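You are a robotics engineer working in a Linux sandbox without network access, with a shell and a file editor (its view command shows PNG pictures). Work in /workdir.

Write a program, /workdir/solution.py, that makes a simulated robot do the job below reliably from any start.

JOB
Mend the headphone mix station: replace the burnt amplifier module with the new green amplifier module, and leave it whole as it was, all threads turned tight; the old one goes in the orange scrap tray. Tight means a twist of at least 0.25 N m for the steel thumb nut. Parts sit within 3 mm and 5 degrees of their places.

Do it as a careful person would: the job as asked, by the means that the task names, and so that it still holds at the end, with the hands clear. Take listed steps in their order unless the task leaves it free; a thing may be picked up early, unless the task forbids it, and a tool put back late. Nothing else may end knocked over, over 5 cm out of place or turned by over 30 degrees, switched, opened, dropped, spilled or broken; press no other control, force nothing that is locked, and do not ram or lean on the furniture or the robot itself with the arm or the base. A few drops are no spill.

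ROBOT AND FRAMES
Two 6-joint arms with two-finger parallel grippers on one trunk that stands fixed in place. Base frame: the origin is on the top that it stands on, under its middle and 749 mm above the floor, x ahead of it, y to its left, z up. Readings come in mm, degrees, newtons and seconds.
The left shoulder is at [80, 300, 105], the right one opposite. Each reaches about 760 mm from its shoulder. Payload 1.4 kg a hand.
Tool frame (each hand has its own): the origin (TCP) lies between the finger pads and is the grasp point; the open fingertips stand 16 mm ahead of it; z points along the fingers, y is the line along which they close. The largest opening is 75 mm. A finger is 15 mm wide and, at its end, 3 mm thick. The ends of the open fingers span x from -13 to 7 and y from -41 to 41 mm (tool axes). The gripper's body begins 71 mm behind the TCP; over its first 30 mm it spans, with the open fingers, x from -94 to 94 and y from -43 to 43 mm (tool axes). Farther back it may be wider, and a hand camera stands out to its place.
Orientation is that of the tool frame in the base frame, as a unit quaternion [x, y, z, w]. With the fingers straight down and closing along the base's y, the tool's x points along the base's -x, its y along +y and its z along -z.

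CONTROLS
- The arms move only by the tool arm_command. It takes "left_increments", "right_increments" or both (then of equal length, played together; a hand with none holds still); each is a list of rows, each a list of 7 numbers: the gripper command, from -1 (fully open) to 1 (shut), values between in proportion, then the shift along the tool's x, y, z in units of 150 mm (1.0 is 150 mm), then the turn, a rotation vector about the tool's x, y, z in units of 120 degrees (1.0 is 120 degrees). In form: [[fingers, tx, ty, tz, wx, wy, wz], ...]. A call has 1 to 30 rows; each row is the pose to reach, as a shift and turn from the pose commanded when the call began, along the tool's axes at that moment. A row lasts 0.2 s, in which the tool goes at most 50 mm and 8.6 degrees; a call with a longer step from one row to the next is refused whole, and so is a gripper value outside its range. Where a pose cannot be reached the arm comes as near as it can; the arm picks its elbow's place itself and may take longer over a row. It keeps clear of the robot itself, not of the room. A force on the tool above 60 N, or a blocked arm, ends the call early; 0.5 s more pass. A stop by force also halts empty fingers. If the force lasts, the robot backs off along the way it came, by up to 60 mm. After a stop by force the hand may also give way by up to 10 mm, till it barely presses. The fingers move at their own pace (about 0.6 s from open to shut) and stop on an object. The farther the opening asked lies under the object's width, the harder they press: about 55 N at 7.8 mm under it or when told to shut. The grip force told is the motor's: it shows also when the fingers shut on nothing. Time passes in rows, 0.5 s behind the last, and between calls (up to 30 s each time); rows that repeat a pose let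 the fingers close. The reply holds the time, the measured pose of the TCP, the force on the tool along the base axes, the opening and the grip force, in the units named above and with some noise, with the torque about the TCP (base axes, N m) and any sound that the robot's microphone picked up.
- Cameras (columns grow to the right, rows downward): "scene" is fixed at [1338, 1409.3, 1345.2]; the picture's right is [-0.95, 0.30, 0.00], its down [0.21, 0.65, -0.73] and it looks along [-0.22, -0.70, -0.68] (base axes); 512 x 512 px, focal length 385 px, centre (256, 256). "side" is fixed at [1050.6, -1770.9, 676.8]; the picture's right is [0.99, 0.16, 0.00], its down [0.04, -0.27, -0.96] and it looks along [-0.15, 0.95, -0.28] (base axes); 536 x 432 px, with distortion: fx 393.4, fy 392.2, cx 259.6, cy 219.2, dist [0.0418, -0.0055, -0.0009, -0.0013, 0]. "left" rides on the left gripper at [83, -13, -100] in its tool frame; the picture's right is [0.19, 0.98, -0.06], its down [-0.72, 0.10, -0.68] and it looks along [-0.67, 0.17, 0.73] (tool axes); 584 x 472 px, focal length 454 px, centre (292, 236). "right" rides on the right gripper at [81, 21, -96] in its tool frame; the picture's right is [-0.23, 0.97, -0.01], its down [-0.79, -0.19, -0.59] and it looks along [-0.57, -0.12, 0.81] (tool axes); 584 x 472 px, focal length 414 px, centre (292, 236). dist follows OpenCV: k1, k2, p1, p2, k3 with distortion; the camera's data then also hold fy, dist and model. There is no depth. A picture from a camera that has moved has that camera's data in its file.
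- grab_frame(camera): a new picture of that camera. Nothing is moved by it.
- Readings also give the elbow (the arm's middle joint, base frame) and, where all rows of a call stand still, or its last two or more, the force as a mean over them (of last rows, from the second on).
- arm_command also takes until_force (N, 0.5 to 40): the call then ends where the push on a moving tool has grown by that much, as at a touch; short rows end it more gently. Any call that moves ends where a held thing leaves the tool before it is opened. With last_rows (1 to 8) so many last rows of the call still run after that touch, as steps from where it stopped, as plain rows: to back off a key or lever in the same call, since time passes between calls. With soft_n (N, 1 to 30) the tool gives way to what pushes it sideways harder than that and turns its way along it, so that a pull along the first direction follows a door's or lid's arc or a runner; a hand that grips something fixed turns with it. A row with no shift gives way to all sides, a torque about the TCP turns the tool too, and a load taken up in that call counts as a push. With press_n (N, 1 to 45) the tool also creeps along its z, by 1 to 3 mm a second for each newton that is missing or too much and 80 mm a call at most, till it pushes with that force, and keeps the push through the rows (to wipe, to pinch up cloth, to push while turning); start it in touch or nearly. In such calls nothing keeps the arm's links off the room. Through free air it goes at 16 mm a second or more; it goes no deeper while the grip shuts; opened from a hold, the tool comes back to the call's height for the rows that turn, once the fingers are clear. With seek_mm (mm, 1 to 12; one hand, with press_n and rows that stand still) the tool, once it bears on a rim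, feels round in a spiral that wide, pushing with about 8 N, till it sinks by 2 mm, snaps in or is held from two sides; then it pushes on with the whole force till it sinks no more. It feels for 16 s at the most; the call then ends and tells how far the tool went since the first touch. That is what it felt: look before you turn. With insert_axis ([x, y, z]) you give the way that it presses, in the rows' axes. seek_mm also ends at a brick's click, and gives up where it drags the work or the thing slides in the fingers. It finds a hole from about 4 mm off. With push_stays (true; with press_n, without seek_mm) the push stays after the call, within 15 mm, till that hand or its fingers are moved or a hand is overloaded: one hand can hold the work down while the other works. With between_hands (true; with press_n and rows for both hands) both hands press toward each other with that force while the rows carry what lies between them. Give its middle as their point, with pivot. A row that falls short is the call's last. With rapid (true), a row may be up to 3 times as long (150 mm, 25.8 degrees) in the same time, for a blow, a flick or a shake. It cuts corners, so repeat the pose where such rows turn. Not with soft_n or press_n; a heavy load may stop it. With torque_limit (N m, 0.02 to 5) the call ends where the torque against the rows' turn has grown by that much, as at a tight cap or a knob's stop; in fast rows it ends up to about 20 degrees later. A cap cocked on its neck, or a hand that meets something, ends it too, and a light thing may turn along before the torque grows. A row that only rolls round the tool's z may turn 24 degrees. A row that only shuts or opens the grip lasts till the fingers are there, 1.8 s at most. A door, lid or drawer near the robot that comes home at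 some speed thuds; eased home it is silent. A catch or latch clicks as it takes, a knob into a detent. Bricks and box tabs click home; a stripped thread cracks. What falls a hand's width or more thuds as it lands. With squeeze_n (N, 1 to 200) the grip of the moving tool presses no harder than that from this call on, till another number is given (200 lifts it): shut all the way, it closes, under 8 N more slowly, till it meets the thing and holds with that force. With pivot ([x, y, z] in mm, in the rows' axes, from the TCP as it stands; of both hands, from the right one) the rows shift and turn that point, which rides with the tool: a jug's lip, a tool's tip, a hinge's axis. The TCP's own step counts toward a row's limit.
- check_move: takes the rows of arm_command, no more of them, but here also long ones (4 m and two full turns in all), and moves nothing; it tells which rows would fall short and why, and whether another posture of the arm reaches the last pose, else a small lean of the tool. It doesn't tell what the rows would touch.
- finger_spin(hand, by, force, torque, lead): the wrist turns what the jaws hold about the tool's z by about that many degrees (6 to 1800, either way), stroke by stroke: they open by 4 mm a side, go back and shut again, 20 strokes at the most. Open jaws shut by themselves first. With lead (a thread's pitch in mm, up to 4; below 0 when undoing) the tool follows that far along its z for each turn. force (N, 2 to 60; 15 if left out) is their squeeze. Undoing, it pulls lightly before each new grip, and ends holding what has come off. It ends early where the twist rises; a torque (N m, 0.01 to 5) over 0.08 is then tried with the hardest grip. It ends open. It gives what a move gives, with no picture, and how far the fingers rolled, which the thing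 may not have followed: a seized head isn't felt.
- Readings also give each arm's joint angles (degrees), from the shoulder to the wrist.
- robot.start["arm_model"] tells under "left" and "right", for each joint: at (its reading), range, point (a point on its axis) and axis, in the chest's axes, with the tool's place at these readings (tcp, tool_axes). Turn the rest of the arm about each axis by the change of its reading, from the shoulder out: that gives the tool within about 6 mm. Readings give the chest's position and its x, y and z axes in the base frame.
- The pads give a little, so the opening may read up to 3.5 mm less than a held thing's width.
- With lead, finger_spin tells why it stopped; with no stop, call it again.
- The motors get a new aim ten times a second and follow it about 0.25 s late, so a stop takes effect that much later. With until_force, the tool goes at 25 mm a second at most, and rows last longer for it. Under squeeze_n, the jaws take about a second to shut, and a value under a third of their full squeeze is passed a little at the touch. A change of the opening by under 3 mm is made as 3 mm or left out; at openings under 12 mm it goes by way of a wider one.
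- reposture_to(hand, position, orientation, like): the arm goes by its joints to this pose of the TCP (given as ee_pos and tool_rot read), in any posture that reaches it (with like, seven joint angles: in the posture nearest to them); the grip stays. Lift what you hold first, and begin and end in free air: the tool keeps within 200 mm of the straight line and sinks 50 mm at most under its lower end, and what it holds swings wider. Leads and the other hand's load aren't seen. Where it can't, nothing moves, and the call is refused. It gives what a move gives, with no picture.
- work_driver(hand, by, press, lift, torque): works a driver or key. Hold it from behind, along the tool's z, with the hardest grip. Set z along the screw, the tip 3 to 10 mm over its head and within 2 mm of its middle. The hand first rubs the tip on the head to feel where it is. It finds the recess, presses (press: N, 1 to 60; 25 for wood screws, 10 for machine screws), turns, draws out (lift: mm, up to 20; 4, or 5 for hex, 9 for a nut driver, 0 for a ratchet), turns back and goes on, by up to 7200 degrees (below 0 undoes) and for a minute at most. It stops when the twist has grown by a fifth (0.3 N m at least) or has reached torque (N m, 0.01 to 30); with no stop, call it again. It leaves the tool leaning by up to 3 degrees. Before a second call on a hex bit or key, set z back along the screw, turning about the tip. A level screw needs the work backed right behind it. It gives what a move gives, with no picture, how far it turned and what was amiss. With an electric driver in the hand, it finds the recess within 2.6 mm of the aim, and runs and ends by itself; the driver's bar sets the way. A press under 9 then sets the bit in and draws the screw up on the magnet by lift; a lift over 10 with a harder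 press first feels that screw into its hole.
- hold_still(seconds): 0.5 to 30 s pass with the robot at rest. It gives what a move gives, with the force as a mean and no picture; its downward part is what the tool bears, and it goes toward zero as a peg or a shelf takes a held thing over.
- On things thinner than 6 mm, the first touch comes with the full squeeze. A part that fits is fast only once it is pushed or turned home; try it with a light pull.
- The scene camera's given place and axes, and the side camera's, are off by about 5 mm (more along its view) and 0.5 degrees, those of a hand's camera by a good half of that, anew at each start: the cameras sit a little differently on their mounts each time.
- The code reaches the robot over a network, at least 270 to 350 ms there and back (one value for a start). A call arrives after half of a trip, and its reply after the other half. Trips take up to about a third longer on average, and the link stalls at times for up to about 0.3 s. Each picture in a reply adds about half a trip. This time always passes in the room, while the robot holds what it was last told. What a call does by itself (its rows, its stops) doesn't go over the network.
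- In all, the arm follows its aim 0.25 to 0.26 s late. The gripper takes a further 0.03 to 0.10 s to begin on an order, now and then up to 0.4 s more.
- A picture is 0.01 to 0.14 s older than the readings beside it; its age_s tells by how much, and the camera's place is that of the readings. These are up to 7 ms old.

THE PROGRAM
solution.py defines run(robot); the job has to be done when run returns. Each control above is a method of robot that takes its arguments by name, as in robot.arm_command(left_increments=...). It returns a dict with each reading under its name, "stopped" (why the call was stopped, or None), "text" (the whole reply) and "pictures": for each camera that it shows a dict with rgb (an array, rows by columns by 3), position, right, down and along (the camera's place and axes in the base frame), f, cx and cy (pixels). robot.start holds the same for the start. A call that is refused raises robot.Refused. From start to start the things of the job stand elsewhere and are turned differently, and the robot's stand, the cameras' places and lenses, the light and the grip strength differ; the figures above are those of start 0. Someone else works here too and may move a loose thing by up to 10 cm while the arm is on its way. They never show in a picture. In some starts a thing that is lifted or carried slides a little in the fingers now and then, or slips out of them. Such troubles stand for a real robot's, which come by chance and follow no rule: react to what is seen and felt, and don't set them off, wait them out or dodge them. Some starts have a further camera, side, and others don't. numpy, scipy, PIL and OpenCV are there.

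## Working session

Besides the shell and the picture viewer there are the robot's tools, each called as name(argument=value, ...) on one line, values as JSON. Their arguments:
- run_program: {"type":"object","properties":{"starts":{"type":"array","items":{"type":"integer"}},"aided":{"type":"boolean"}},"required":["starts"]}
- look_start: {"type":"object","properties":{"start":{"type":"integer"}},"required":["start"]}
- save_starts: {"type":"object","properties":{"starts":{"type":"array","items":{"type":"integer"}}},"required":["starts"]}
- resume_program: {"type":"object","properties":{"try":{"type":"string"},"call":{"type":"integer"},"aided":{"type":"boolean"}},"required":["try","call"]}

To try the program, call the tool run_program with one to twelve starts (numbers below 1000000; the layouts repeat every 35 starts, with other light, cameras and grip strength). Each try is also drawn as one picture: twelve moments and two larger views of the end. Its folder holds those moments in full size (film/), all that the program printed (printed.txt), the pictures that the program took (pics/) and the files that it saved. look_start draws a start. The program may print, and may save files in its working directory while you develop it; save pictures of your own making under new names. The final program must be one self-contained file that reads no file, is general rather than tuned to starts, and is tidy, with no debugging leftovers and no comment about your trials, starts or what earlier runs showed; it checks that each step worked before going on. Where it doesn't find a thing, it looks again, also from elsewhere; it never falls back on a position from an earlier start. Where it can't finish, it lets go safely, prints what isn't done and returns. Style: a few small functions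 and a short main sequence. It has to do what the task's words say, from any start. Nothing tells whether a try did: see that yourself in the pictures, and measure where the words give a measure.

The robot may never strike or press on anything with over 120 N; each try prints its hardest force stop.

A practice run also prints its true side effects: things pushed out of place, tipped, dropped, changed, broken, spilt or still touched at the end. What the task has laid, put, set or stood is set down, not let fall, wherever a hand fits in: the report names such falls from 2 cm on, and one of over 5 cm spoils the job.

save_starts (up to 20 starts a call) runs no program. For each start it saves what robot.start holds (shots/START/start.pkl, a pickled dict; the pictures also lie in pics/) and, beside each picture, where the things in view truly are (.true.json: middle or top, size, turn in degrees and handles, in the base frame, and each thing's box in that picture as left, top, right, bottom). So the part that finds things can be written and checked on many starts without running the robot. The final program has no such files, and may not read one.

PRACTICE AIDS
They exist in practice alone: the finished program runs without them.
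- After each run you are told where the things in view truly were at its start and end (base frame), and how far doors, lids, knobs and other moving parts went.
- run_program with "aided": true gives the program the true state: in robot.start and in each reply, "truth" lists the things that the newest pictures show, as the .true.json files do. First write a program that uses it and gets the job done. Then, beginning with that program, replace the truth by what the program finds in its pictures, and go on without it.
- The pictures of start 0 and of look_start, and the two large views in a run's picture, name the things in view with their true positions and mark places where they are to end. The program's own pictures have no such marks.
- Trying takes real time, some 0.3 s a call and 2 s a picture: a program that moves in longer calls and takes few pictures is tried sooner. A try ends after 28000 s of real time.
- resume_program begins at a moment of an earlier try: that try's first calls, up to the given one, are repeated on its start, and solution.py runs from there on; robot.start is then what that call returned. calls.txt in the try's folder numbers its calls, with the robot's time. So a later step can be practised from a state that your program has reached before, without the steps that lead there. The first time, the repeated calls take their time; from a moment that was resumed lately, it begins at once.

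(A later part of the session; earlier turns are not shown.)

```bash
cd /workdir && cat src/d_calibration.py src/e_arm.py
```

```text
# ------------------------------------------------------------------ calibration


class Calibration:
    """Kalman filter over each arm's joint offsets, play and tool error, and the station's pose."""

    ARM_SIGMA = np.r_[1.5, 1.2, 1.5, 2.5, 2, 2.5, [.14] * 6, .8, .6, .8, .3, .3, .6]
    PLACE = {"left": np.arange(18), "right": np.arange(18, 36)}

    def __init__(self):
        self.x = np.zeros(40)
        self.P = np.diag(np.r_[self.ARM_SIGMA, self.ARM_SIGMA, [30.] * 4] ** 2)

    def tool(self, side, q, x=None):
        """The tool's true pose at these joint readings."""
        x = (self.x if x is None else x)[self.PLACE[side]]
        return forward(side, q + x[:6] + x[6:12]) @ exp6(x[12:])

    def joints(self, side, T):
        """The joint readings at which the tool truly has this pose."""
        x = self.x[self.PLACE[side]]
        return inverse(side, T @ inv(exp6(x[12:]))) - x[:6] - x[6:12]

    @property
    def station(self):
        return level(*self.x[36:])

    def restart_station(self, T):
        """Forgets where the station was; it stands near T."""
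        self.x[36:] = *T[:3, 3], yaw_of(T)
        self.P[36:, 36:] += np.eye(4) * 30 ** 2

    def moved(self, side, travel):
        """Joints that turn lose what was known of their play, and the offsets drift with the posture."""
        offsets, play = self.PLACE[side][:6], self.PLACE[side][6:12]
        keep = np.ones(40)
        keep[play] = .5 * np.exp(-np.abs(travel) / 20) + .5 * np.exp(-np.abs(travel) / 1)
        self.x, self.P = self.x * keep, self.P * np.outer(keep, keep)
        self.P[play, play] += (1 - keep[play] ** 2) * self.ARM_SIGMA[6:12] ** 2
        self.P[offsets, offsets] += 1e-4 * np.abs(travel)

    def update(self, side, q, match):
        """Takes in a sighting of the station."""
        in_tool = inv(self.tool(side, q)) @ match.T

        def miss(x):
            return log6(inv(self.tool(side, q, x) @ in_tool) @ level(*x[36:]))
        noise = np.linalg.inv(match.information) + np.diag(np.square([.1, .1, .15, .08, .08, .06]))
        self.P[36:, 36:] += np.diag(np.square([.15, .15, 0, .04]))
        x, H = self.x, np.zeros((6, 40))
        for first in (True, False):
            error = miss(x)
            for k in np.r_[self.PLACE[side], 36:40]:
                H[:, k] = (miss(x + .01 * np.eye(40)[k]) - error) / .01
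            if first and error @ np.linalg.solve(H @ self.P @ H.T + noise, error) > 25:
                self.P[36:, 36:] += np.diag(np.square([norm(error[:2]), norm(error[:2]), 0, error[5]]))
            gain = self.P @ H.T @ np.linalg.inv(H @ self.P @ H.T + noise)
            x = self.x - gain @ (error + H @ (self.x - x))
        self.x, self.P = x, self.P - gain @ H @ self.P
        self.P = (self.P + self.P.T) / 2


# ------------------------------------------------------------------ the arms


class Trouble(Exception):
    """A step did not work."""


class OutOfReach(Trouble):
    """The robot would not take a pose."""


def above(T, height):
    """A pose of the tool, moved upward within the plane of the fingers."""
    up = (0, 0, 1) - T[:3, 1] * T[2, 1]
    return shift(*height * up / norm(up)) @ T


class Arm:
    """One arm, driven by its joints so that their friction and softness can be allowed for."""

    def __init__(self, robot, side, calibration):
        self.robot, self.side, self.calibration = robot, side, calibration
        self.other = self.q = self.table_hue = None
        self.part = self.grasp = None  # what it holds, and the tool's pose in that part's frame
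        self.note(robot.start)
        self.command, self.opening = self.q, 75.0
        self.given_mount = inv(forward(side, self.q)) @ camera_pose(robot.start["pictures"][side])
        self.mount = self.given_mount
        # Each joint trails its command by an offset plus a friction band in the direction of travel.
        self.lag = np.c_[np.zeros(6), [.2, .65, .45, .55, .45, .3]]
        self.lag_spread = np.tile(np.diag([.5, .2]) ** 2, (6, 1, 1))

    def note(self, reply):
        rotation = Rotation.from_quat(reply[self.side + "_tool_rot"]).as_matrix()
        self.note_pose(pose(rotation, reply[self.side + "_ee_pos"]))
        self.width, self.force = reply[self.side + "_width"], np.array(reply[self.side + "_contact_force"])

    def note_pose(self, T):
        q = inverse(self.side, T)
        if self.q is not None and np.abs(q - self.q).max() > .1:
            self.calibration.moved(self.side, q - self.q)
        self.q = q

    @property
    def tool(self):
        return self.calibration.tool(self.side, self.q)

    @property
    def holds(self):
        return self.part is not None and self.width > self.part.width - 7 > self.opening - 3

    def joints(self, T):
        return self.calibration.joints(self.side, T)

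    def call(self, control, **arguments):
        reply = getattr(self.robot, control)(**arguments)
        self.note(reply)
        self.other.note(reply)
        return reply

    def lose_command(self):
        """After a call that steers by itself, the command is only known to lie near the reading."""
        self.command = self.q + self.lag[:, 0]
        self.lag_spread[:, 0, 0] += .5 ** 2

    def send(self, postures, openings=None, **options):
        """Commands these postures in turn, with more rows wherever a step is too long for one."""
        path, widths = [self.command], [self.opening]
        longest = np.array([45, 8.2]) * (3 if "rapid" in options else 1)
        for q, opening in zip(postures, itertools.repeat(self.opening) if openings is None else openings):
            step = log6(inv(forward(self.side, path[-1])) @ forward(self.side, q))
            rows = int((norm(step.reshape(2, 3)) / longest).max()) + 1
            path += list(np.linspace(path[-1], q, rows + 1)[1:])
            widths += [opening] * rows
        poses, reply = forward(self.side, np.array(path)), None
        for part in np.array_split(np.arange(1, len(path)), (len(path) + 28) // 30):
            steps = np.array([log6(inv(poses[part[0] - 1]) @ poses[k]) for k in part])
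            for before, step in itertools.pairwise(steps):
                if norm(step[3:] - before[3:]) > 180:
                    step[3:] *= 1 - 360 / norm(step[3:])
            rows = np.c_[1 - np.array(widths)[part] / 37.5, steps[:, :3] / 150, steps[:, 3:] / 120].tolist()
            reply = self.call("arm_command", **{self.side + "_increments": rows}, **options)
            self.command, self.opening = path[part[-1]], widths[part[-1]]
            if "out of reach" in reply["text"] and not reply["stopped"]:
                self.lose_command()
                raise OutOfReach(f"the {self.side} arm cannot reach")
            if reply["stopped"] or "press_n" in options:
                self.lose_command()
                break
        return reply

    def bend(self, newtons, q, point=None, recoil_upright=False):
        """How far the joints give while a point of the tool, or the held part, pushes down (or pulls up).

        With recoil_upright the force leans a little, so that a sudden release sends the tool straight up.
        """
        J = jacobian(self.side, q, inv(self.grasp)[:3, 3] if point is None else point)
        force = (np.linalg.inv(np.swapaxes(J, -1, -2) / STIFFNESS @ J) if recoil_upright else np.eye(3))[..., 2:]
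        return np.degrees(-newtons * (J @ force)[..., 0] / force[..., 2, :] / STIFFNESS)

    def aims(self, path, lead=0):
        """The commands under which the joints follow a path, from its second posture on."""
        way = np.sign(np.diff(path, axis=0)) * (np.ptp(path, axis=0) > .04)
        sag = self.bend(-self.part.weight, path[1:]) if self.part else 0
        return path[1:] + self.lag[:, 0] + sag + np.maximum(.9 * self.lag[:, 1], (lead - sag) * way * np.any(lead)) * way

    def follow(self, waypoints, pace=35, free=True, lead=0):
        """Moves through joint waypoints at about pace mm a row, slowing at sharp corners and at the end."""
        points = np.array([self.q, *waypoints])
        steps = np.array([log6(inv(a) @ b) * (1, 1, 1, 5, 5, 5) for a, b in itertools.pairwise(forward(self.side, points))])
        distance = np.cumsum(np.r_[0, np.maximum(norm(steps.reshape(-1, 2, 3)).max(1), 1e-6)])
        legs = np.diff(points, axis=0) / (norm(np.diff(points, axis=0))[:, None] + 1e-9)
        stops = np.r_[0, distance[1:-1][(legs[1:] * legs[:-1]).sum(1) < .85], distance[-1]]
        marks = [0]
        for a, b in itertools.pairwise(stops):
            t = np.linspace(0, 1, int(1.3 * (b - a) / pace) + 3)[1:]
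            marks += list(a + (t + t * t * (3 - 2 * t)) / 2 * (b - a))
        path = np.array([np.interp(marks, distance, c) for c in points.T]).T
        way, before = np.sign(path[-1] - path[-2]) * (np.ptp(path, axis=0) > .04), self.q
        reply = self.send(self.aims(path, lead))
        if reply["stopped"]:
            raise Trouble(f"the {self.side} arm was stopped: {reply['stopped']}")
        if free:
            self.learn_lag(way, self.q - before, points[-1] - points[-2], np.abs(np.diff(points, axis=0)).sum(0))

    def learn_lag(self, way, moved, last_leg, travel):
        self.lag_spread[:, 0, 0] += 2e-4 * travel.max() + 1e-3
        self.lag_spread[:, 1, 1] += 2e-4
        for k in np.flatnonzero((way != 0) & ((moved * way > -.05) | (np.abs(last_leg) > 1))):
            h, P = np.array([1, way[k]]), self.lag_spread[k]
            surprise = self.command[k] - self.q[k] - h @ self.lag[k]
            if abs(moved[k]) > .12 or surprise * way[k] > 0:
                gain = P @ h / (h @ P @ h + .14 ** 2)
                self.lag[k] += gain * surprise
                self.lag_spread[k] = P - np.outer(gain, h @ P)
        self.lag[:, 1] = self.lag[:, 1].clip(.05, 2.5)

    def straight(self, T, pace=12, free=True):
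        """Moves the tool along a straight line."""
        start = self.tool
        step = log6(inv(start) @ T)
        shares = np.linspace(0, 1, int(max(norm(step[:3]) / 25, norm(step[3:]) / 8)) + 2)[1:]
        waypoints = self.joints(np.array([start @ exp6(share * step) for share in shares]))
        if slack(waypoints).min() < -12 or np.any((waypoints < LOWER - 1.5) | (waypoints > UPPER + 1.5)):
            raise OutOfReach(f"the {self.side} arm cannot reach")
        self.follow(waypoints, pace, free)

    def miss(self, T):
        """How far the tool is from a pose; height and angles count less than level distance."""
        off = (self.tool - T)[:3, 3]
        return max(norm(off[:2]), .5 * abs(off[2]), .7 * norm(log6(inv(self.tool) @ T)[3:]))

    def nudge(self, T, tolerance):
        """Corrects the joints that are off; one that still sticks is led further than before."""
        off = self.joints(T) - self.q
        levers = np.radians(1000 * norm(jacobian(self.side, self.q))) + .8
        if not np.isfinite(off).all():
            raise OutOfReach(f"the {self.side} arm cannot reach")
        self.follow([self.q + off * (np.abs(off) * levers > .4 * tolerance)], lead=self.command - self.q - self.lag[:, 0])

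    def settle(self, T, tolerance):
        for _ in range(5):
            if self.miss(T) > tolerance:
                self.nudge(T, tolerance)

    def grip(self, *openings):
        """Moves the fingers to these openings in turn."""
        self.opening = openings[-1]
        rows = [[1 - opening / 37.5] + [0] * 6 for opening in openings]
        if self.call("arm_command", **{self.side + "_increments": rows})["stopped"]:
            self.lose_command()

    def relax(self):
        """Takes the force out of the arm, where it is."""
        self.send([self.q + self.lag[:, 0]])

    def rise(self, height, free=True):
        """Lifts the tool by this much, or by as much as is in reach."""
        for share in (1, .7, .4):
            with contextlib.suppress(OutOfReach):
                return self.straight(shift(z=share * height) @ self.tool, free=free)

    def push(self, newtons, q, *load, **options):
        """Eases into the push that bend describes, with the arm at the posture q."""
        bend = self.bend(newtons, q, *load, **options)
        goal = q + self.lag[:, 0] + bend + np.clip(bend, -self.lag[:, 1], self.lag[:, 1])
        rows = int(np.abs((goal - self.command) * STIFFNESS).max() / 130) + 1
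        return self.send(np.linspace(self.command, goal, rows + 1)[1:])

    def view(self, picture):
        view = View(picture, self.tool @ self.mount)
        for hull in finger_hulls(self.width):
            view.cover(apply(self.tool, hull))
        return view

    def look(self):
        picture = self.robot.grab_frame(camera=self.side)["pictures"][self.side]
        self.note_pose(camera_pose(picture) @ inv(self.given_mount))
        return self.view(picture)

    def find_camera(self, views):
        """Finds the camera's true place on the hand from the outlines of the fingers."""
        model, matches = finger_edges(self.width), []
        for view in [View(view.picture, self.given_mount) for view in views]:
            matches.append(view.fit(model, view.slide(model, SAME, 24)[1], [3, 3, 3, .05, .05, .05], (10, 8, 5, 3, 3), SAME))
        best = sorted(matches, key=lambda match: match.share)[-3:]
        self.mount = shift(*-np.median([match.T[:3, 3] for match in best], 0)) @ self.given_mount


# Spheres (x, y, z, radius) that fill a finger, the hand and the links down to the shoulder.
FINGER = np.array([(x, y, z, r) for z, y, r, xs in (
    (12.5, 1, 3.3, (-4, 3.5)), (4, 2, 3.5, (-10, -3, 3.5)), (-5, 3, 4, (-16, -6, 3)), (-15, 4, 5, (-23, -10, 2)),
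    (-28, 7, 8, (-31, -16, 0)), (-46, 11, 12, (-48, -27, -5)), (-60, 13, 14, (-76, -50, -28, -6))) for x in xs])
HAND = np.array([(x, y, -84, 17) for x in (-78, -45, -10) for y in (-28, 0, 28)]
                + [(-44, 0, z, 31) for z in (-112, -140, -166)] + [(x, 0, -105, 17) for x in (-5, 22, 48)])
LINK_SPHERES = {3: np.array([(-67, 0, 84, 35), (-67, 0, 54, 35), (0, 0, 26, 45)]),
                2: np.array([(-53, 0, 245, 50), (-56, 0, 180, 38), (-56, 0, 125, 40), (-35, 0, 65, 58), (0, 0, 5, 60)]),
                1: np.array([(0, 0, 205, 46), (0, 0, 150, 46), (0, 0, 90, 46), (0, 0, 35, 48), (0, 0, -20, 56)])}


def spheres(arm, q, width=None, true=True):
    """Centres and radii of the spheres that fill the arm, for one posture or many.

    With a width the hand is empty and that far open; else it is as now, with what it holds.
    They lie where the arm truly is, or else where the robot's own collision guard takes it to be.
    """
    laden, width = width is None, arm.width if width is None else width
    F = frames(arm.side, q + true * arm.calibration.x[Calibration.PLACE[arm.side][:6]])
    groups = [(F[6], (FINGER + (0, width / 2, 0, 0)) * (1, s, 1, 1)) for s in (-1, 1)]
    groups += [(F[6], np.vstack([HAND, [*(arm.mount[:3, 3] + (-3, 0, -8)), 26]]))]
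    for low, high in arm.part.solids[:1] if arm.part and laden else ():
        points = grid(*[np.linspace(a, b, int((b - a) / 32) + 2) for a, b in zip(low, high)]).T
        groups.append((F[6], np.c_[apply(inv(arm.grasp), points), np.full(len(points), 2)]))
    groups += [(F[k], balls) for k, balls in LINK_SPHERES.items()]
    centres = [balls[:, :3] @ np.swapaxes(T[..., :3, :3], -1, -2) + T[..., None, :3, 3] for T, balls in groups]
    return np.concatenate(centres, -2), np.concatenate([balls[:, 3] for _, balls in groups])


def gap_to_boxes(centres, radii, boxes):
    """Least distance from the spheres to boxes (pose of the middle, half sizes)."""
    gap = np.full(centres.shape[:-2], 999.)
    for T, half in boxes:
        outside = np.abs(apply(inv(T), centres)) - half
        gap = np.minimum(gap, (norm(np.maximum(outside, 0)) + np.minimum(outside.max(-1), 0) - radii).min(-1))
    return gap


def gap_to_spheres(centres, radii, others, other_radii):
    square = (centres ** 2).sum(-1)[..., None] + (others ** 2).sum(-1)[..., None, :] - 2 * centres @ np.swapaxes(others, -1, -2)
    return (np.sqrt(np.maximum(square, 0)) - radii[:, None] - other_radii).min((-1, -2))


def gap_to_itself(centres, radii):
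    """Least distance of the hand from its own upper arm."""
    return gap_to_spheres(centres[..., :-13, :], radii[:-13], centres[..., -5:, :], radii[-5:])
```

```bash
cd /workdir && cat src/f_bench.py src/g_seeing.py
```

```text
# ------------------------------------------------------------------ the bench

REST = {"left": np.array([15, -30, 110, 70, 0, 0.]), "right": np.array([-15, -30, 110, 70, 0, 0.])}
TRUNK = [((-50, -50, -30), (50, 50, 110)), ((-72, -16, 0), (12, 16, 800))]
UNEXPLORED = [((120, -900, -50), (900, 900, 75)), ((-900, -900, -50), (900, -420, 75)), ((-900, 420, -50), (900, 900, 75))]
BOUNDS = [((510, -900, 0), (900, 900, 900)), ((-900, -900, 0), (-210, 900, 900))]


def boxes_at(T, solids):
    return [(T @ shift(*np.add(low, high) / 2), np.subtract(high, low) / 2) for low, high in solids]


class Bench:
    """What is known of the table and the things on it, and the arms' ways among them."""

    def __init__(self, robot):
        self.calibration = Calibration()
        self.arms = left, right = [Arm(robot, side, self.calibration) for side in SHOULDER]
        left.other, right.other = right, left
        self.knobs = [Knob(name + " knob", colour, shift(x, y, 1)) for (name, colour), (x, y, _) in zip(KNOB_COLOURS.items(), SHAFTS)]
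        self.nuts = [Nut(name + " thumb nut", (45, 45, 50), shift(*at)) for name, at in zip(("left", "right"), STUDS)]
        self.old, self.new = Module("burnt module", (50, 35, 18), True), Module("new module", (30, 130, 55), False)
        self.case, self.plate, self.tray = Case(), Plate(), Tray("scrap tray", (205, 105, 40), seated=False)
        self.plate.fittings = self.knobs + self.nuts
        self.small = [self.old, self.new, *self.plate.fittings]
        self.parts = [self.case, self.plate, self.tray, *self.small]
        self.explored = False
        self.top, self.bare = np.zeros((2, *CHART.shape[:2]), bool)  # where the table is, and where it is bare
        self.reserved = np.zeros_like(self.bare)  # kept free for the faceplate
        self.caution = 0  # grows when the robot's own guard objects to a move
        self.random = np.random.default_rng(0)

    @property
    def station(self):
        return self.calibration.station

    @property
    def table(self):
        return self.station[2, 3] - PLATE_TOP if self.explored else -5

    def hand_with(self, part):
        return next((arm for arm in self.arms if arm.part is part), None)

    def where(self, part):
        if part.seated:
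            return self.station @ part.home @ shift(z=part.rise)
        arm = self.hand_with(part)
        return arm.tool @ inv(arm.grasp) if arm else part.T

    def lose(self, part):
        """Notes that a part has come loose somewhere below where it was."""
        part.T, part.seated, part.astray = self.where(part), False, True
        part.T[2, 3] = self.table
        if arm := self.hand_with(part):
            arm.part = None

    def footprint(self, part, T=None):
        cells = (apply(self.where(part) if T is None else T, part.corners) - CHART[0, 0])[:, :2] / CELL
        return cv2.fillConvexPoly(np.zeros(self.bare.shape, np.uint8), cv2.convexHull(np.int32(cells.round())), 1) > 0

    def standing(self):
        """The parts that lie or sit at a known place, in the open."""
        inside = [self.case, self.old, self.new] * self.plate.seated
        return [part for part in self.parts * self.explored
                if not self.hand_with(part) and (part not in inside if part.seated else part.T is not None)]

    def boxes(self, skip=None):
        boxes = boxes_at(SAME, TRUNK + (UNEXPLORED + BOUNDS) * (not self.explored))
        boxes += boxes_at(self.station, [((-110, -65, -43), (110, 65, -3))] + Case.PINS) * (self.explored and self.plate.seated)
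        return boxes + [box for part in self.standing() if part is not skip for box in boxes_at(self.where(part), part.solids)]

    def gap(self, arm, q, width=None, skip=None, floor=None, other=None):
        """The arm's clearance from the things, and from the other arm in this posture; for one posture or many."""
        centres, radii = spheres(arm, q, width)
        gaps = [gap_to_itself(centres, radii)]
        centres, radii = centres[..., :-2, :], radii[:-2]
        gaps += [gap_to_boxes(centres, radii, self.boxes(skip)), (centres[..., 2] - radii).min(-1) - (self.table if floor is None else floor)]
        for true in (True, False) * (other is not None):
            gaps.append(gap_to_spheres(*spheres(arm, q, width, true), *spheres(arm.other, other, true=true)) - 4 * true)
        return np.nan_to_num(np.min(gaps, 0), nan=-99)

    def route(self, arm, goal, margin):
        """Waypoints of a clear way to a posture, from two random trees that grow together; or None."""
        ends, gap = np.array([arm.q, goal]), functools.partial(self.gap, arm, other=arm.other.q)
        end_gaps, least_slack = gap(ends), min(slack(ends).min() - .1, 1)

        def advance(a, b):
            q = np.linspace(a, b, int(np.abs(b - a).max() / 1.5) + 2)
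            wanted = np.minimum((end_gaps - 1.5 + .35 * np.abs(q[:, None] - ends).max(-1)).min(-1), margin)
            for k in range(0, len(q), 16):
                bad = (gap(q[k:k + 16]) < wanted[k:k + 16]) | (slack(q[k:k + 16]) < least_slack)
                if bad.any():
                    return q[max(k + bad.argmax() - 3, 0)]
            return b

        def grow(tree, aim):
            branch = tree[norm((np.array([path[-1] for path in tree]) - aim) * (1, 1, 1, .6, .5, .3)).argmin()]
            tree.append(branch + [advance(branch[-1], aim)])
            return tree[-1]

        trees = [[[end]] for end in ends]
        for k in range(200):
            aim = trees[k % 2][-1 if k % 3 else self.random.integers(len(trees[k % 2]))][-1]
            if k:
                aims = aim + self.random.normal((0, -2, 0, 0, 0, 0), 4 + k % 5 * min(k, 4), (24, 6))
                aim = aims[np.argmax(np.minimum(gap(aims), 90) - 99 * (slack(aims) < 2))]
            first = grow(trees[k % 2], aim)
            second = grow(trees[1 - k % 2], first[-1])
            if np.array_equal(first[-1], second[-1]):
                path = (first + second[-2::-1])[::1 - k % 2 * 2]
                for _ in range(30 * (k > 0)):
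                    i, pull = self.random.integers(1, len(path) - 1), self.random.choice([.3, .6, 1])
                    q = path[i] + pull * ((path[i - 1] + path[i + 1]) / 2 - path[i])
                    if all(np.array_equal(advance(path[j], q), q) for j in (i - 1, i + 1)):
                        path[i:i + 1] = [] if pull == 1 and len(path) > 3 else [q]
                return path[1:]

    def travel(self, arm, goal):
        for margin in (25, 35, 25, 14) * int(self.gap(arm, goal, other=arm.other.q) > -1):
            with contextlib.suppress(OutOfReach):
                if waypoints := self.route(arm, goal, margin):
                    return arm.follow(waypoints)
        raise OutOfReach(f"the {arm.side} arm finds no clear way")

    def rest(self, arm):
        if np.abs(arm.q - REST[arm.side]).max() > 5:
            self.travel(arm, REST[arm.side])

    def go(self, arm, T):
        """Brings the tool to a pose, with the other arm out of the way."""
        self.rest(arm.other)
        self.travel(arm, arm.joints(T))

    def ease(self, arm, part, T, grasp, lenience=0, rise=None):
        """How comfortably the arm grasps the part at T and rises from there, for many poses or grasps; -99 if not at all."""
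        low, high = (arm.joints(shift(z=z) @ T @ grasp).reshape(-1, 6) for z in (0, rise or part.hover))
        room = np.minimum(slack(low), slack(high)) - 3 + lenience
        ok = np.flatnonzero(room > 0)
        floor = apply(T.reshape(-1, 4, 4)[0], part.corners)[:, 2].min()
        gap, own = np.full((2, len(low)), -99.)
        gap[ok] = np.minimum(*(self.gap(arm, q[ok], part.opening, part, floor) for q in (low, high))) + lenience
        own[ok] = np.minimum(*(gap_to_itself(*spheres(arm, q[ok], part.opening, False)) for q in (low, high))) - self.caution + lenience
        return np.where((gap > 0) & (own > 8), np.minimum(room, 12) + np.minimum(gap, 4) + np.minimum(own, 30) / 3, -99)


# ------------------------------------------------------------------ finding things

WITHIN_REACH = np.array([(x, y, 0) for x in range(0, 520, 40) for y in range(-660, 661, 40)
                         if (x > 100 or abs(y) > 420) and np.hypot(x - 60, abs(y) - 300) < (540 if abs(y) < 420 else 390)])
STATION_HEIGHTS = PLATE_TOP + np.arange(-40, 41, 20)  # as an arm sees them before it is calibrated


def best_of(matches):
    return max(matches, key=lambda match: match.worth, default=Match(None))


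def best_slide(view, part, guesses, reach):
    return max((view.slide(part.edges, T, reach) for T in guesses), key=lambda found: found[0])[1]


def viewpoint(bench, arm, points, wanted, distance):
    """A clear posture from which the camera shows much that is wanted, and how well it shows each point."""
    q = bench.random.uniform((-130, -45, 35, 0, -55, -110), (130, 60, 160, 82, 55, 110), (30000, 6))
    tools = bench.calibration.tool(arm.side, q)
    cameras = tools @ arm.mount
    ok = (cameras[:, 2, 2] < -.62) & (cameras[:, 2, 3] < 1.25 * distance) & (tools[:, 2, 3] > bench.table + 55)
    ok = np.flatnonzero(ok & (gap_to_boxes(tools[:, None, :3, 3], 55, bench.boxes()) > 0))[:3000]
    q, cameras = q[ok], cameras[ok]
    rays = np.float32(points) - np.float32(cameras[:, None, :3, 3])
    view = arm.view(arm.robot.start["pictures"][arm.side])
    room = cv2.distanceTransform(np.pad(1 - view.covered[1:-1, 1:-1], 1), cv2.DIST_L2, 3)
    in_view = np.clip(sample(room, view.pixel(rays @ np.float32(cameras[:, :3, :3]))) / 30 - .5, 0, 1)
    shown = in_view * (rays[..., 2] < -.6 * norm(rays)) * np.minimum(distance / norm(rays), 1) ** 4
    merit = shown @ wanted / (1 + np.abs(q - arm.q).max(1) / 400)
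    for batch in np.array_split(np.argsort(-merit), 50):
        for k in batch[bench.gap(arm, q[batch], other=REST[arm.other.side]) > 35]:
            return merit[k], arm, q[k], shown[k]
    return 0, arm, arm.q, 0


def look_around(bench, points, count, distance, arms=(), wanted=1.0):
    """Takes pictures, each from where it shows most of the points that are still unseen."""
    wanted = wanted * np.ones(len(points))
    for _ in range(count):
        options = [viewpoint(bench, arm, points, wanted, distance) for arm in arms or bench.arms]
        _, arm, q, shown = max(options, key=lambda option: option[0])
        wanted *= 1 - .85 * shown
        with contextlib.suppress(OutOfReach):
            bench.rest(arm.other)
            bench.travel(arm, q)
        yield arm, arm.look()


def refit(view, part, T, spins=(0,)):
    """Fits a loose part near T, trying it spun about its own axis; a small part has to show its colour, too."""
    sigma = [10, 10, 10, part.slant, part.slant, 10] if tilt_of(T) < 10 else [10] * 6
    match = view.fit(part.edges, T, sigma, (8, 5, 4, 3, 3))
    match = best_of([match] + [view.fit(part.edges, match.T @ turn(2, spin), sigma, (4, 3, 3)) for spin in spins])
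    middle, radius = part.patch
    colour = view.colour_at(apply(match.T, middle + grid(*[(-.45, 0, .45)] * 3).T * radius))
    return match if len(part.corners) > 16 or part.weight or likeness(colour, part.colour) > .3 else Match(T)


def detect(bench, view, part, heights=(4,), region=True):
    """The best match for a part that lies at one of these heights over the table, in a region of the chart."""
    middle, radius = part.patch
    others = [apply(bench.where(other), other.patch[0]) for other in bench.standing()
              if other is not part and other in bench.small and part in bench.small]
    matches = []
    for height in heights:
        for place in view.patches(part.colour, radius, bench.table + height + middle[2], 1 + 3 // len(heights), region):
            reach = .8 * radius * view.f / norm(place - view.camera[:3, 3]) + 6
            for lie in part.lies:
                guesses = level(*place, np.arange(0, 360, 10)) @ lie @ inv(shift(*middle))
                matches.append(refit(view, part, best_slide(view, part, guesses, reach)))
    matches = [match for match in matches if all(norm(apply(match.T, middle) - other) > 18 for other in others)]
    matches.sort(key=lambda match: match.worth)
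    return best_of(refit(view, part, match.T, part.spins) for match in matches[-5:])


def locate(bench, view, part):
    """Looks for a loose part, first where it should lie; tells whether it was found."""
    guesses = [] if part.T is None else [shift(*k * (view.camera - part.T)[:3, 3]) @ part.T for k in (0, -.08, .08)]
    match = best_of(refit(view, part, view.slide(part.edges, T, 45)[1], part.spins) for T in guesses)
    if match.share < .8 or tilt_of(match.T) > 30:
        match = best_of([match, detect(bench, view, part, [4], bench.top),
                         detect(bench, view, part, [PLATE_TOP + BOARD * (not bench.plate.seated)], bench.footprint(bench.case))])
    if match.worth > 1.3:
        part.T = match.T
    return match.worth > 1.3


def confirm(bench, part):
    return part.T is not None and any(locate(bench, view, part) for _, view in look_around(bench, apply(part.T, part.corners), 2, 190))


def find(bench, part):
    """Looks at a loose part from near by; if it is not where it was, searches around there and then farther off."""
    points = WITHIN_REACH + (0, 0, bench.table)
    wanted = 1 if part.T is None else .01 + np.exp(-norm((points - part.T[:3, 3])[:, :2]) / 50)
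    views = look_around(bench, points, 16, 330, wanted=wanted)
    if not confirm(bench, part) and not any(locate(bench, view, part) and confirm(bench, part) for _, view in views):
        raise Trouble(f"the {part.name} is nowhere to be seen")


def sight(bench, arm, view):
    """Finds the station in a picture, which refines its pose and the arm's calibration; gives the match or None."""
    top = bench.plate if bench.plate.seated else bench.case
    for reach, depths, rolls in ((21, [0], [0]), (120, (-15, 0, 15), (-5, 0, 5)), (0, [], [])):
        if reach:
            T = best_slide(view, top, view.camera @ level(0, 0, *grid(depths, rolls)) @ inv(view.camera) @ bench.station, reach)
        elif (T := detect(bench, view, top, STATION_HEIGHTS).T) is None:
            break
        match = view.fit(top.edges, T, [10, 10, 10, 5, 5, 5], (12, 8, 6, 4, 3, 3))
        if match.share > .55 and match.count > 60:
            bench.calibration.update(arm.side, arm.q, match)
            return match


def check_hand(arm, view, rooms=(.01, 1, 6)):
    """Sees how the held part sits in the fingers, and assumes no more slip than the picture calls for."""
    if not arm.holds:
        raise Trouble(f"the {arm.part.name} is not in the fingers")
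    edges, expected, sigma = arm.part.edges, arm.tool @ inv(arm.grasp), np.array([1.5, 1, .8, 1.5, 1.5, 3])
    T = best_slide(view, arm.part, arm.tool @ turn(1, range(-16, 17, 8)) @ inv(arm.grasp), 30)
    matches = [view.fit(edges, T if room > 1 else expected, room * sigma, (6, 4, 3, 3), expected, arm.grasp) for room in rooms]
    match = next(match for match in matches if match.share >= max(other.share for other in matches) - .07)
    if match.worth > 1:
        arm.grasp = inv(match.T) @ arm.tool
    view.cover(apply(arm.tool @ inv(arm.grasp), arm.part.corners))
    return match


def seat_error(bench, arm, part):
    """How high over its place a mounted part is seen, and how far turned."""
    for _, view in itertools.chain([(arm, arm.look())], look_around(bench, apply(bench.where(part), part.corners), 3, 190, [arm])):
        if station := sight(bench, arm, view):
            seat = station.T @ part.home
            match = best_of(view.fit(part.edges, T, [.15, .15, 9, .3, .3, 20], (5, 4, 3, 3), seat)
                            for T in seat @ level(0, 0, *grid(np.arange(0, part.entry, 2), (-10, 0, 10))))
            if match.worth > 1:
                return log6(inv(seat) @ match.T)[[2, 5]]
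    bench.lose(part)
    raise Trouble(f"the {part.name} is not in its place")


def find_station(bench):
    """Looks from several sides until the station is seen."""
    points = WITHIN_REACH + (0, 0, bench.table + PLATE_TOP)
    wanted = np.exp(-norm(points - bench.station[:3, 3]) / 50)
    if not any(sight(bench, arm, view) for arm, view in look_around(bench, points, 8, 300, wanted=wanted)):
        raise Trouble("the station is nowhere to be seen")


def chart_table(bench, arm, views):
    """Notes where the pictures of one camera show the bare, green table."""
    colours, seen = map(np.array, zip(*[view.chart(bench.table) for view in views]))
    hues = colours[..., 1:]
    near = seen & (norm(CHART - bench.station[:3, 3]) < 320)
    arm.table_hue = np.median(hues[near & (hues[..., 0] < np.median(hues[near][:, 0]))], 0)
    bare = np.uint8(seen & (norm((hues - arm.table_hue) * (1, .6)) < .13))
    bench.bare |= np.any([cv2.morphologyEx(mask, cv2.MORPH_OPEN, np.ones((5, 5))) for mask in bare], 0)
    bench.top = cv2.morphologyEx(np.uint8(bench.bare), cv2.MORPH_CLOSE, np.ones((91, 91)), borderValue=0) | bench.bare


def survey(bench):
    """Finds the station, calibrates both arms on it, and finds the tray, the new module and the bare table."""
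    shots, match = {arm: [(arm.q, arm.look())] for arm in bench.arms}, Match(None)
    for count, (arm, view) in enumerate(look_around(bench, WITHIN_REACH, 24, 480)):
        shots[arm].append((arm.q, view))
        if match.worth < 4:
            match = best_of([match, detect(bench, view, bench.plate, STATION_HEIGHTS)])
        if count > 9 and match.worth > 1:
            break
    else:
        raise Trouble("the station is nowhere to be seen")
    bench.calibration.restart_station(match.T)
    for arm in bench.arms:
        arm.find_camera([view for _, view in shots[arm]])
    for distance, wanted in ((330, 1), (200, 3)):
        for arm in bench.arms:
            views = look_around(bench, apply(bench.station, grid(range(-90, 91, 30), (-40, 0, 40), [0]).T), wanted + 4, distance, [arm])
            if len(list(itertools.islice((view for _, view in views if sight(bench, arm, view)), wanted))) < wanted:
                raise Trouble(f"the {arm.side} camera does not find the station")
        bench.explored = True
    for arm in bench.arms:
        for q, view in shots[arm]:
            view.camera = bench.calibration.tool(arm.side, q) @ arm.mount
        chart_table(bench, arm, [view for _, view in shots[arm]])
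    for part in (bench.tray, bench.new):
        part.T = best_of(detect(bench, view, part, region=bench.top) for arm in bench.arms for _, view in shots[arm]).T
        find(bench, part)
```

```bash
cd /workdir && cat src/h_planning.py src/i_handling.py src/j_job.py
```

```text
# ------------------------------------------------------------------ planning

WEIGHT, HOLD, PULL = 13, 26, 28  # of the station, the push that holds it down, and the hardest pull
FINGERTIPS = (0, 0, TIP)
PLACES = np.random.default_rng(0).uniform((0, -660, 0), (520, 660, 360), (9000, 3)).T
SPARSE = np.r_[0:2 * len(FINGER):3, -29:0]  # enough of an arm's spheres to keep two hands apart


def goals(bench, part):
    """The poses in which a loose part may end."""
    if part is bench.old:
        return bench.tray.T @ level(0, 0, Tray.floor, range(0, 360, 30))
    return bench.station @ part.home @ turn(2, range(0, 360, 30) if part in bench.nuts else [0])


def fitness(bench, arm, part, grasps, lenience=0):
    """How well the arm brings the part to its goal with each of these grasps; 0 if not at all."""
    ease = np.mean([bench.ease(arm, part, T, grasps, lenience).clip(0) for T in goals(bench, part)], 0)
    return ease * np.clip(1 - tilt_of(grasps @ DOWN) / (part.lean + 2 * lenience), 0, 1)


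def pick_merits(bench, arm, part, T, fit):
    """Merits of the grasps on a part at T: over DIRECT for those that serve at its goal, 0 for those out of reach."""
    grasps = part.grasps()
    ease = bench.ease(arm, part, T, grasps).clip(0) * np.clip(1 - ((T @ grasps)[:, 2, 1] / .45) ** 2, 0, 1)
    return (ease > 0) * (ease + np.where(fit > 0, DIRECT + 4 * np.minimum(ease, fit), 150 - tilt_of(grasps @ DOWN)))


def room_in(mask):
    return CELL * cv2.distanceTransform(np.pad(np.uint8(mask)[1:-1, 1:-1], 1), cv2.DIST_L2, 5)


def spots(bench, arm, part, grasp, lie):
    """Poses on the bare table in which the arm can set the part down, the best first."""
    taken = np.any([bench.footprint(other) for other in bench.standing() + [bench.case] if other is not part], 0)
    room = room_in(bench.bare & ~taken & ~(bench.reserved & (part is not bench.plate)))
    poses = level(*PLACES[:2], bench.table - apply(lie, part.corners)[:, 2].min(), PLACES[2]) @ lie
    points = grid(*[np.linspace(low, high, int((high - low) / 25) + 2) for low, high in zip(*part.solids[0])][:2], [0], [1])
    clear = sample(room, (np.swapaxes(poses @ points, 1, 2)[..., :2] - CHART[0, 0, :2]) / CELL).min(1)
    inland = sample(room_in(bench.top | (CHART[..., 0] < 150)), (poses[None, :, :2, 3] - CHART[0, 0, :2]) / CELL)[0]
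    way = np.abs(arm.joints(poses @ grasp) - arm.joints(bench.where(part) @ grasp)) @ (.08, .05, .05, .05, .05, .03)
    merit = np.minimum(clear, 40) / 4 + np.minimum(inland, 160) / 12 - np.nan_to_num(way, nan=99)
    ease = np.zeros(len(poses))
    if (clear > 22).any():
        ease[clear > 22] = bench.ease(arm, part, poses[clear > 22], grasp, 2 * (arm.part is part))
    return poses[ease > 0][np.argsort(-(merit + ease)[ease > 0])]


def plan_spot(bench, arm, part, grasp):
    """Where to set a part down, upright or else on its side, so that it is best taken up again; and the merit of that."""
    fits, best = {hand: fitness(bench, hand, part, part.grasps()) for hand in bench.arms}, (None, 0)
    for tilt in (0, 90, -90)[:len(part.lies)]:
        poses = spots(bench, arm, part, grasp, exp6(np.r_[ANY, tilt * grasp[:3, 1]]))
        for T in (poses[k * k] for k in range(30) if k * k < len(poses)):
            merit = max(pick_merits(bench, hand, part, T, fits[hand]).max() for hand in bench.arms)
            if merit > DIRECT + 3.5 * max(fit.max() for fit in fits.values()):
                return T, merit
            best = max(best, (T, merit), key=lambda option: option[1])
    return best


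def plan_pick(bench, part):
    """The arm and grasp that bring a loose part to its goal, or else to a better spot on the way."""
    grasps = part.grasps()
    options = [(merit + bench.random.normal(0, 2 * bench.caution), merit, arm, grasp) for arm in bench.arms for merit, grasp
               in zip(pick_merits(bench, arm, part, part.T, fitness(bench, arm, part, grasps)), grasps) if merit]
    for _, merit, arm, grasp in sorted(options, key=lambda option: -option[0])[:12]:
        if merit > DIRECT or plan_spot(bench, arm, part, grasp)[1] > merit:
            return arm, grasp
    part.astray = True
    raise Trouble(f"no hand can take the {part.name}")


def plan_lift(bench):
    """The arm and grasp that lift the faceplate, and where they lay it down."""
    plate, grasps = bench.plate, bench.plate.grasps()
    options = [(fit, arm, grasp) for arm in bench.arms for fit, grasp in zip(fitness(bench, arm, plate, grasps), grasps) if fit]
    for _, arm, grasp in sorted(options, key=lambda option: -option[0]):
        T, merit = plan_spot(bench, arm, plate, grasp)
        if merit > DIRECT:
            return arm, grasp, T
    raise Trouble("there is no room for the faceplate")


def plan_turning(bench, nut, arms):
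    """The arm that turns a nut farthest in one stroke, the two ends of that stroke, and the yaws at which it can come down."""
    options, yaws = [], np.arange(0, 720, 5)
    for arm in arms:
        turning, rising = (bench.ease(arm, nut, bench.station @ nut.home, nut.grasp(yaws, 0), rise=rise) for rise in (14, nut.hover))
        for k in range(72):
            span = np.arange(k, k + np.argmin(np.r_[turning[k:k + 43] > 0, 0]))
            if len(span) > 6 and rising[span].max() > 0:
                options.append((len(span) + turning[span].min() / 10, arm, *yaws[span[[0, -1]]], yaws[span[rising[span] > 0]]))
    if not options:
        raise Trouble(f"no hand can turn the {nut.name}")
    return max(options, key=lambda option: option[0])[1:]


def rate_pulls(bench, arm, part, plans):
    """Merits, grasps and holding poses for plans: yaw and pitch of the grasp, then place and angles of the other hand."""
    (yaw, pitch, x, y, swing, lean, roll), holder = plans.T, arm.other
    grasps = part.grasp(yaw - wrap(yaw, part.yaws[1]), pitch)
    holds = level(x, y, TIP + BOARD * (not bench.plate.seated), swing) @ shift(z=-TIP) @ turn(1, -lean) @ level(0, 0, TIP, roll) @ DOWN
    holds[:, 2, 3] += 6.5 * np.abs(holds[:, 2, 0])
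    pulling = [arm.joints(shift(z=rise) @ bench.where(part) @ grasps) for rise in (0, part.hover)]
    holding = [holder.joints(shift(z=rise) @ bench.station @ holds) for rise in (6, 32)]
    bend = holder.bend(HOLD, holding[0], FINGERTIPS)
    pulling, holding = np.array(pulling + [pulling[0] + arm.bend(-PULL, pulling[0], ANY, True)]), np.array(holding + [holding[0] + bend])
    real, commanded = ([(centres[..., SPARSE, :], radii[SPARSE]) for centres, radii in (
        spheres(arm, pulling, part.width, true), spheres(holder, holding, 0, true))] for true in (True, False))
    apart = [gap_to_spheres(a[i], a_radii, b[j], b_radii) - guard for ((a, a_radii), (b, b_radii)), guard, pairs in (
        (real, 0, ((0, 0), (0, 1), (1, 0), (1, 1))), (commanded, 6 + bench.caution, ((0, 2), (1, 2), (2, 2)))) for i, j in pairs]
    apart += [gap_to_itself(*balls).min(0) + 2 - bench.caution for balls in commanded]
    bearable = [(WEIGHT * edge + HOLD * (edge - s * at)) / (edge - s * part.home[k, 3])
                for k, (edge, at) in enumerate(((105, x), (60, y))) for s in (-1, 1)]
    clear = np.min([bench.gap(holder, holding[0], 0), 100 - np.abs(x), 55 - np.abs(y)], 0)
    wants = [(np.min(apart, 0), 10, 32), (np.min(bearable, 0), 12, 24), (clear, 0, 5), (-np.abs(bend).max(1), -36, -15),
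             (np.minimum(slack(pulling), slack(holding)).min(0), 1, 8), (-np.abs(pitch), -110, 0),
             (bench.gap(arm, pulling[0], part.opening, part), -1, 3)]
    merit = 1 - sum(np.clip((ample - value) / (ample - least), 0, None) ** 2 for value, least, ample in wants)
    return np.nan_to_num(merit, nan=-1e9), grasps, holds


def plan_pull(bench, part):
    """The arm and grasp that pull a part off, and where on the station the other hand holds it down."""
    options, spread = [], np.array([180, 30, 100, 55, 180, 45, 180])
    for arm in sorted(bench.arms, key=lambda arm: norm(SHOULDER[arm.side] - bench.where(part)[:3, 3])):
        plans = bench.random.uniform(-spread, spread, (1500, 7))
        for step in np.geomspace(.3, .02, 14):
            best = plans[np.argsort(-rate_pulls(bench, arm, part, plans)[0])[:40]]
            plans = np.vstack([best, bench.random.normal(np.tile(best, (9, 1)), step * spread)])
        options.append([arm] + [value[0] for value in rate_pulls(bench, arm, part, plans[:1])])
        if options[-1][1] > .96:
            break
    arm, merit, grasp, hold = max(options, key=lambda option: option[1])
    if merit < -.5:
        raise Trouble(f"the hands cannot pull the {part.name} off")
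    return arm, grasp, hold


# ------------------------------------------------------------------ picking up and setting down


def watch(bench, arm, part):
    """Looks at a part that the hand is about to take, which must still be near where it was."""
    before = bench.where(part)
    seen = sight(bench, arm, arm.look()) if part.seated else locate(bench, arm.look(), part)
    if not seen or norm(log6(inv(before) @ bench.where(part))) > 30:
        part.astray = not seen
        raise Trouble(f"the {part.name} is not where it was")


def closing(arm, part, last):
    """Openings through which the fingers close gently on a part."""
    return [w for w in part.width + np.array([4, .5, -3, -6.5]) if last + 3 <= w <= arm.opening - 3] + [last]


def take(bench, arm, part, grasp):
    """Brings the fingers around a part, correcting by sight on the way, and closes them."""
    arm.grip(part.opening)
    bench.go(arm, above(bench.where(part) @ grasp, part.hover))
    watch(bench, arm, part)
    arm.straight(above(bench.where(part) @ grasp, .7 * part.hover))
    arm.settle(above(bench.where(part) @ grasp, .7 * part.hover), 2.5)
    arm.straight(above(bench.where(part) @ grasp, 0 if part.seated else 4))
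    watch(bench, arm, part)
    arm.settle(bench.where(part) @ grasp, 1.2)
    arm.grip(*closing(arm, part, 0))
    if not -3.5 < arm.width - part.width < (1.5 if part.seated else 4.5):
        if arm.width < 12 or not part.seated:
            bench.lose(part)
        arm.grip(part.opening)
        raise Trouble(f"the fingers missed the {part.name}")
    arm.part, arm.grasp = part, inv(bench.where(part)) @ arm.tool
    check_hand(arm, arm.look(), (1, 6))


def let_go(bench, arm):
    part = arm.part
    arm.relax()
    part.T, part.astray, arm.part = bench.where(part), False, None
    arm.grip(part.width + 3, part.opening)
    arm.rise(part.hover)


def set_down(bench, arm, T):
    """Lowers the held part to a pose, and on until something bears it."""
    arm.settle(shift(z=.8 * arm.part.hover) @ T @ arm.grasp, 4)
    for depth in range(6, 30, 5):
        aim = shift(z=-depth - 1.5 * arm.part.weight) @ T @ arm.grasp
        arm.straight(aim, free=False)
        if arm.tool[2, 3] > aim[2, 3] + 3:
            break
    let_go(bench, arm)


def park(bench, arm):
    """Sets the held part down on a spot that is seen to be bare."""
    part = arm.part
    while (T := plan_spot(bench, arm, part, arm.grasp)[0]) is not None:
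        bench.go(arm, shift(z=part.hover) @ T @ arm.grasp)
        check_hand(arm, view := arm.look())
        colours, seen = view.chart(bench.table)
        taken = seen & bench.footprint(part, T) & (norm((colours[..., 1:] - arm.table_hue) * (1, .6)) > .2)
        if taken.sum() < 12:
            return set_down(bench, arm, T)
        bench.bare &= ~taken
    raise Trouble(f"there is no room for the {part.name}")


def pick_up(bench, part):
    """The arm that holds a loose part, after picking it up if need be."""
    if not bench.hand_with(part):
        if part.astray:
            find(bench, part)
        arm, grasp = plan_pick(bench, part)
        take(bench, arm, part, grasp)
        arm.rise(part.hover, free=False)
        check_hand(arm, arm.look())
    return bench.hand_with(part)


def fetch(bench, part):
    """The arm that holds a loose part so that it can bring it to its goal; it may be set down on the way."""
    for _ in range(4):
        arm = pick_up(bench, part)
        if fitness(bench, arm, part, arm.grasp[None], 3).any():
            return arm
        park(bench, arm)
    raise Trouble(f"no hand can bring the {part.name} to its place")


# ------------------------------------------------------------------ taking apart


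def hold_down(bench, arm, hold):
    """Sets the shut fingers on the station and pushes; gives the posture in which they touched."""
    arm.grip(0)
    bench.travel(arm, arm.joints(shift(z=32) @ bench.station @ hold))
    sight(bench, arm, arm.look())
    arm.settle(shift(z=28) @ bench.station @ hold, 2)
    arm.straight(shift(z=-5) @ bench.station @ hold, free=False)
    touch = arm.q
    if norm((arm.tool - bench.station @ hold)[:3, 3]) > 7 or arm.push(HOLD, touch, FINGERTIPS)["stopped"]:
        raise Trouble("the station cannot be held down")
    return touch


def pull_off(bench, part):
    """Pulls a knob or module off, harder and harder, while the other hand holds the station down."""
    arm, grasp, hold = plan_pull(bench, part)
    take(bench, arm, part, grasp)
    touch, seated, start = hold_down(bench, arm.other, hold), arm.q, arm.tool
    for newtons in range(7, PULL + 1, 3):
        reply = arm.push(-newtons, seated, recoil_upright=True)
        if not arm.holds or "pop" in reply["text"] or arm.tool[2, 3] - start[2, 3] > 8 + .6 * newtons:
            break
    else:
        raise Trouble(f"the {part.name} does not come off")
    part.seated = not arm.holds
    arm.straight(shift(z=part.hover) @ start, free=False)
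    arm.other.push(0, touch, FINGERTIPS)
    arm.other.rise(32)
    check_hand(arm, view := arm.look())
    sight(bench, arm, view)


def lift_plate(bench, plate):
    arm, grasp, _ = plan_lift(bench)
    take(bench, arm, plate, grasp)
    seated, start = arm.q, arm.tool
    for newtons in (5, 9):
        arm.push(-newtons, seated, recoil_upright=True)
    plate.seated = False
    arm.straight(shift(z=plate.hover) @ start, 8, free=False)
    if arm.tool[2, 3] < start[2, 3] + plate.entry + 4:
        plate.seated = True
        raise Trouble("the faceplate does not come off")
    check_hand(arm, arm.look())


def yaw_on(bench, arm, near):
    """The hand's yaw against the station, counted from the nearest full turn."""
    return near + wrap(yaw_of(inv(bench.station) @ arm.tool @ DOWN) - near)


def stroke(bench, arm, nut, start, end, pace, openings, sink=0, **options):
    """Moves the fingers through the openings, then turns about the nut's axis, by pace degrees a row."""
    steps = np.r_[0, .5, np.ones(int(abs(end - start) / pace)), .5]
    yaws = start + (end - start) * np.cumsum(steps) / steps.sum()
    rises = (yaws - start) / 360 * (openings[-1] < nut.width)
    aims = list(arm.aims(arm.joints(bench.where(nut) @ level(0, 0, rises - sink, yaws - yaw_of(arm.grasp @ DOWN)) @ arm.grasp)))
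    still = arm.command if openings[-1] < nut.width else arm.q + arm.lag[:, 0]
    nut.rise = np.clip(nut.rise + rises[-1], 0, nut.entry)
    return arm.send([still] * len(openings) + aims, openings + openings[-1:] * len(aims), rapid=True, **options)


def swing_back(bench, arm, nut, start, end):
    """Opens the fingers, turns them back and centres them on the nut again."""
    arm.grasp = nut.grasp(0, 0)
    stroke(bench, arm, nut, start, end, 23, [arm.opening, nut.opening - 3])
    watch(bench, arm, nut)
    arm.settle(bench.where(nut) @ nut.grasp(end, 0), 1.5)


def comes_off(arm):
    """Tries a light pull on what the hand holds."""
    posture, height = arm.q, arm.tool[2, 3]
    arm.push(-4, posture, recoil_upright=True)
    if arm.tool[2, 3] > height + 2.5:
        arm.push(-7, posture, recoil_upright=True)
    if arm.tool[2, 3] > height + 6:
        return True
    arm.push(0, posture)


def unscrew(bench, nut):
    arm, low, high, entries = plan_turning(bench, nut, bench.arms)
    start, turned = entries[0], 0
    take(bench, arm, nut, nut.grasp(start, 0))
    while turned < 3600:
        end = high if turned else min(start + 25, high)
        stroke(bench, arm, nut, start, end, 14 if turned else 4, closing(arm, nut, 19 if turned > 25 else 0))
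        if not arm.holds:
            bench.lose(nut)
            raise Trouble(f"the {nut.name} has fallen off")
        turned += end - start
        if turned > 720 and comes_off(arm):
            nut.seated = False
            arm.rise(nut.hover - 8)
            return check_hand(arm, arm.look(), (1, 6))
        swing_back(bench, arm, nut, end, start := low)
    raise Trouble(f"the {nut.name} does not come off")


def take_off(bench, part, detach):
    if part.seated:
        detach(bench, part)
    park(bench, pick_up(bench, part))


def scrap(bench, module):
    """Pulls the burnt module, stands it in the tray and sees that it stays there."""
    if module.seated:
        pull_off(bench, module)
    arm = fetch(bench, module)
    for _ in range(2):
        T = max(goals(bench, module), key=lambda T: bench.ease(arm, module, T, arm.grasp, 3) - arm.miss(T @ arm.grasp) / 20)
        bench.go(arm, shift(z=module.hover) @ T @ arm.grasp)
        watch(bench, arm, bench.tray)
    set_down(bench, arm, T)
    if not locate(bench, arm.look(), module):
        find(bench, module)
    if not in_tray(bench, module):
        raise Trouble(f"the {module.name} is not in the tray")


def in_tray(bench, part):
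    return np.abs(apply(inv(bench.tray.T) @ part.T, part.pinch)).max() < 38


# ------------------------------------------------------------------ putting together


def align(bench, arm, miss):
    """Holds the part just over its seat, by sight; after a miss, a little to one side.  Gives the tool's seated pose."""
    part = arm.part
    aside = part.play * np.sqrt(miss) * np.array([np.cos(2.4 * miss), np.sin(2.4 * miss)])

    def over(height):
        return bench.station @ part.home @ shift(*aside, height) @ arm.grasp
    for height, tolerance in ((9, 1.5), (4, .5), (3.5, .45)):
        check_hand(arm, view := arm.look())
        if not sight(bench, arm, view) and part is not bench.plate:
            raise Trouble("the station is not where it was")
        if height > 3.5:
            arm.straight(over(part.entry + height), 8)
        arm.settle(over(part.entry + height), tolerance)
    return over(0)


def enter(bench, arm, newtons):
    """Lowers the held part onto its seat and pushes lightly, feeling around until it goes in."""
    part = arm.part
    bench.go(arm, bench.station @ part.home @ shift(z=part.hover) @ arm.grasp)
    for miss in range(10):
        seated = align(bench, arm, miss)
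        arm.straight(shift(z=part.entry - 5) @ seated, 3, free=False)
        home = arm.joints(shift(z=seated[2, 3] - arm.tool[2, 3]) @ arm.tool)
        for force in (newtons, 0):
            arm.push(force, home)
        if arm.holds and arm.tool[2, 3] - seated[2, 3] < part.entry / 2:
            part.seated, part.rise = True, 0
            return home
        arm.straight(shift(z=part.entry + 12) @ seated, free=False)
    raise Trouble(f"the {part.name} does not go in")


def push_home(bench, part):
    """Mounts a knob or module, and pushes and turns it until it is seen to sit right."""
    if part.seated:
        arm = max(bench.arms, key=lambda arm: fitness(bench, arm, part, part.grasps()).max())
    else:
        arm = fetch(bench, part)
        home = enter(bench, arm, 22)
        for force in (32, 0):
            arm.push(force, home)
        let_go(bench, arm)
    for newtons in (38, 45, 45, None):
        part.rise, spin = seat_error(bench, arm, part)
        if part.rise < 1 and abs(spin) < 3:
            return
        raise Trouble(f"the {part.name} does not sit right")


def lay_plate(bench, plate):
    arm = fetch(bench, plate)
    enter(bench, arm, 3)
    let_go(bench, arm)


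def screw_on(bench, nut):
    pass


# ------------------------------------------------------------------ the job


def recover(bench):
    """Takes all force out of the arms, lets go of what is mounted, and gets the hands clear."""
    for arm in sorted(bench.arms, key=lambda arm: arm.part is None):
        arm.relax()
        if arm.part and arm.part.seated:
            let_go(bench, arm)
        elif arm.part and not arm.holds:
            bench.lose(arm.part)
        if not arm.part and arm.width > 3:
            arm.grip(max(arm.opening, 45))
        if bench.gap(arm, arm.q) < 12:
            arm.rise(25)


def attempt(bench, step, *arguments):
    """Does a step, and again from where things stand if it fails."""
    bench.caution = 0
    for tries_left in range(6, -1, -1):
        try:
            return step(bench, *arguments)
        except Trouble as trouble:
            bench.caution += 4 if isinstance(trouble, OutOfReach) else 1
            if not tries_left:
                raise
        with contextlib.suppress(Trouble):
            recover(bench)


def steps(bench):
    yield "find the station, the tray and the new module", prepare
    for knob in bench.knobs:
        yield f"take off the {knob.name}", take_off, knob, pull_off
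    for nut in bench.nuts:
        yield f"take off the {nut.name}", take_off, nut, unscrew
    yield "take off the faceplate", take_off, bench.plate, lift_plate
    yield "put the burnt module in the scrap tray", scrap, bench.old
    yield "plug in the new module", push_home, bench.new
    yield "put the faceplate back", lay_plate, bench.plate
    for nut in bench.nuts:
        yield f"screw the {nut.name} tight", screw_on, nut
    for knob in bench.knobs:
        yield f"put the {knob.name} back", push_home, knob


def prepare(bench):
    survey(bench)
    bench.reserved = room_in(~bench.footprint(bench.plate, plan_lift(bench)[2])) < 20
```

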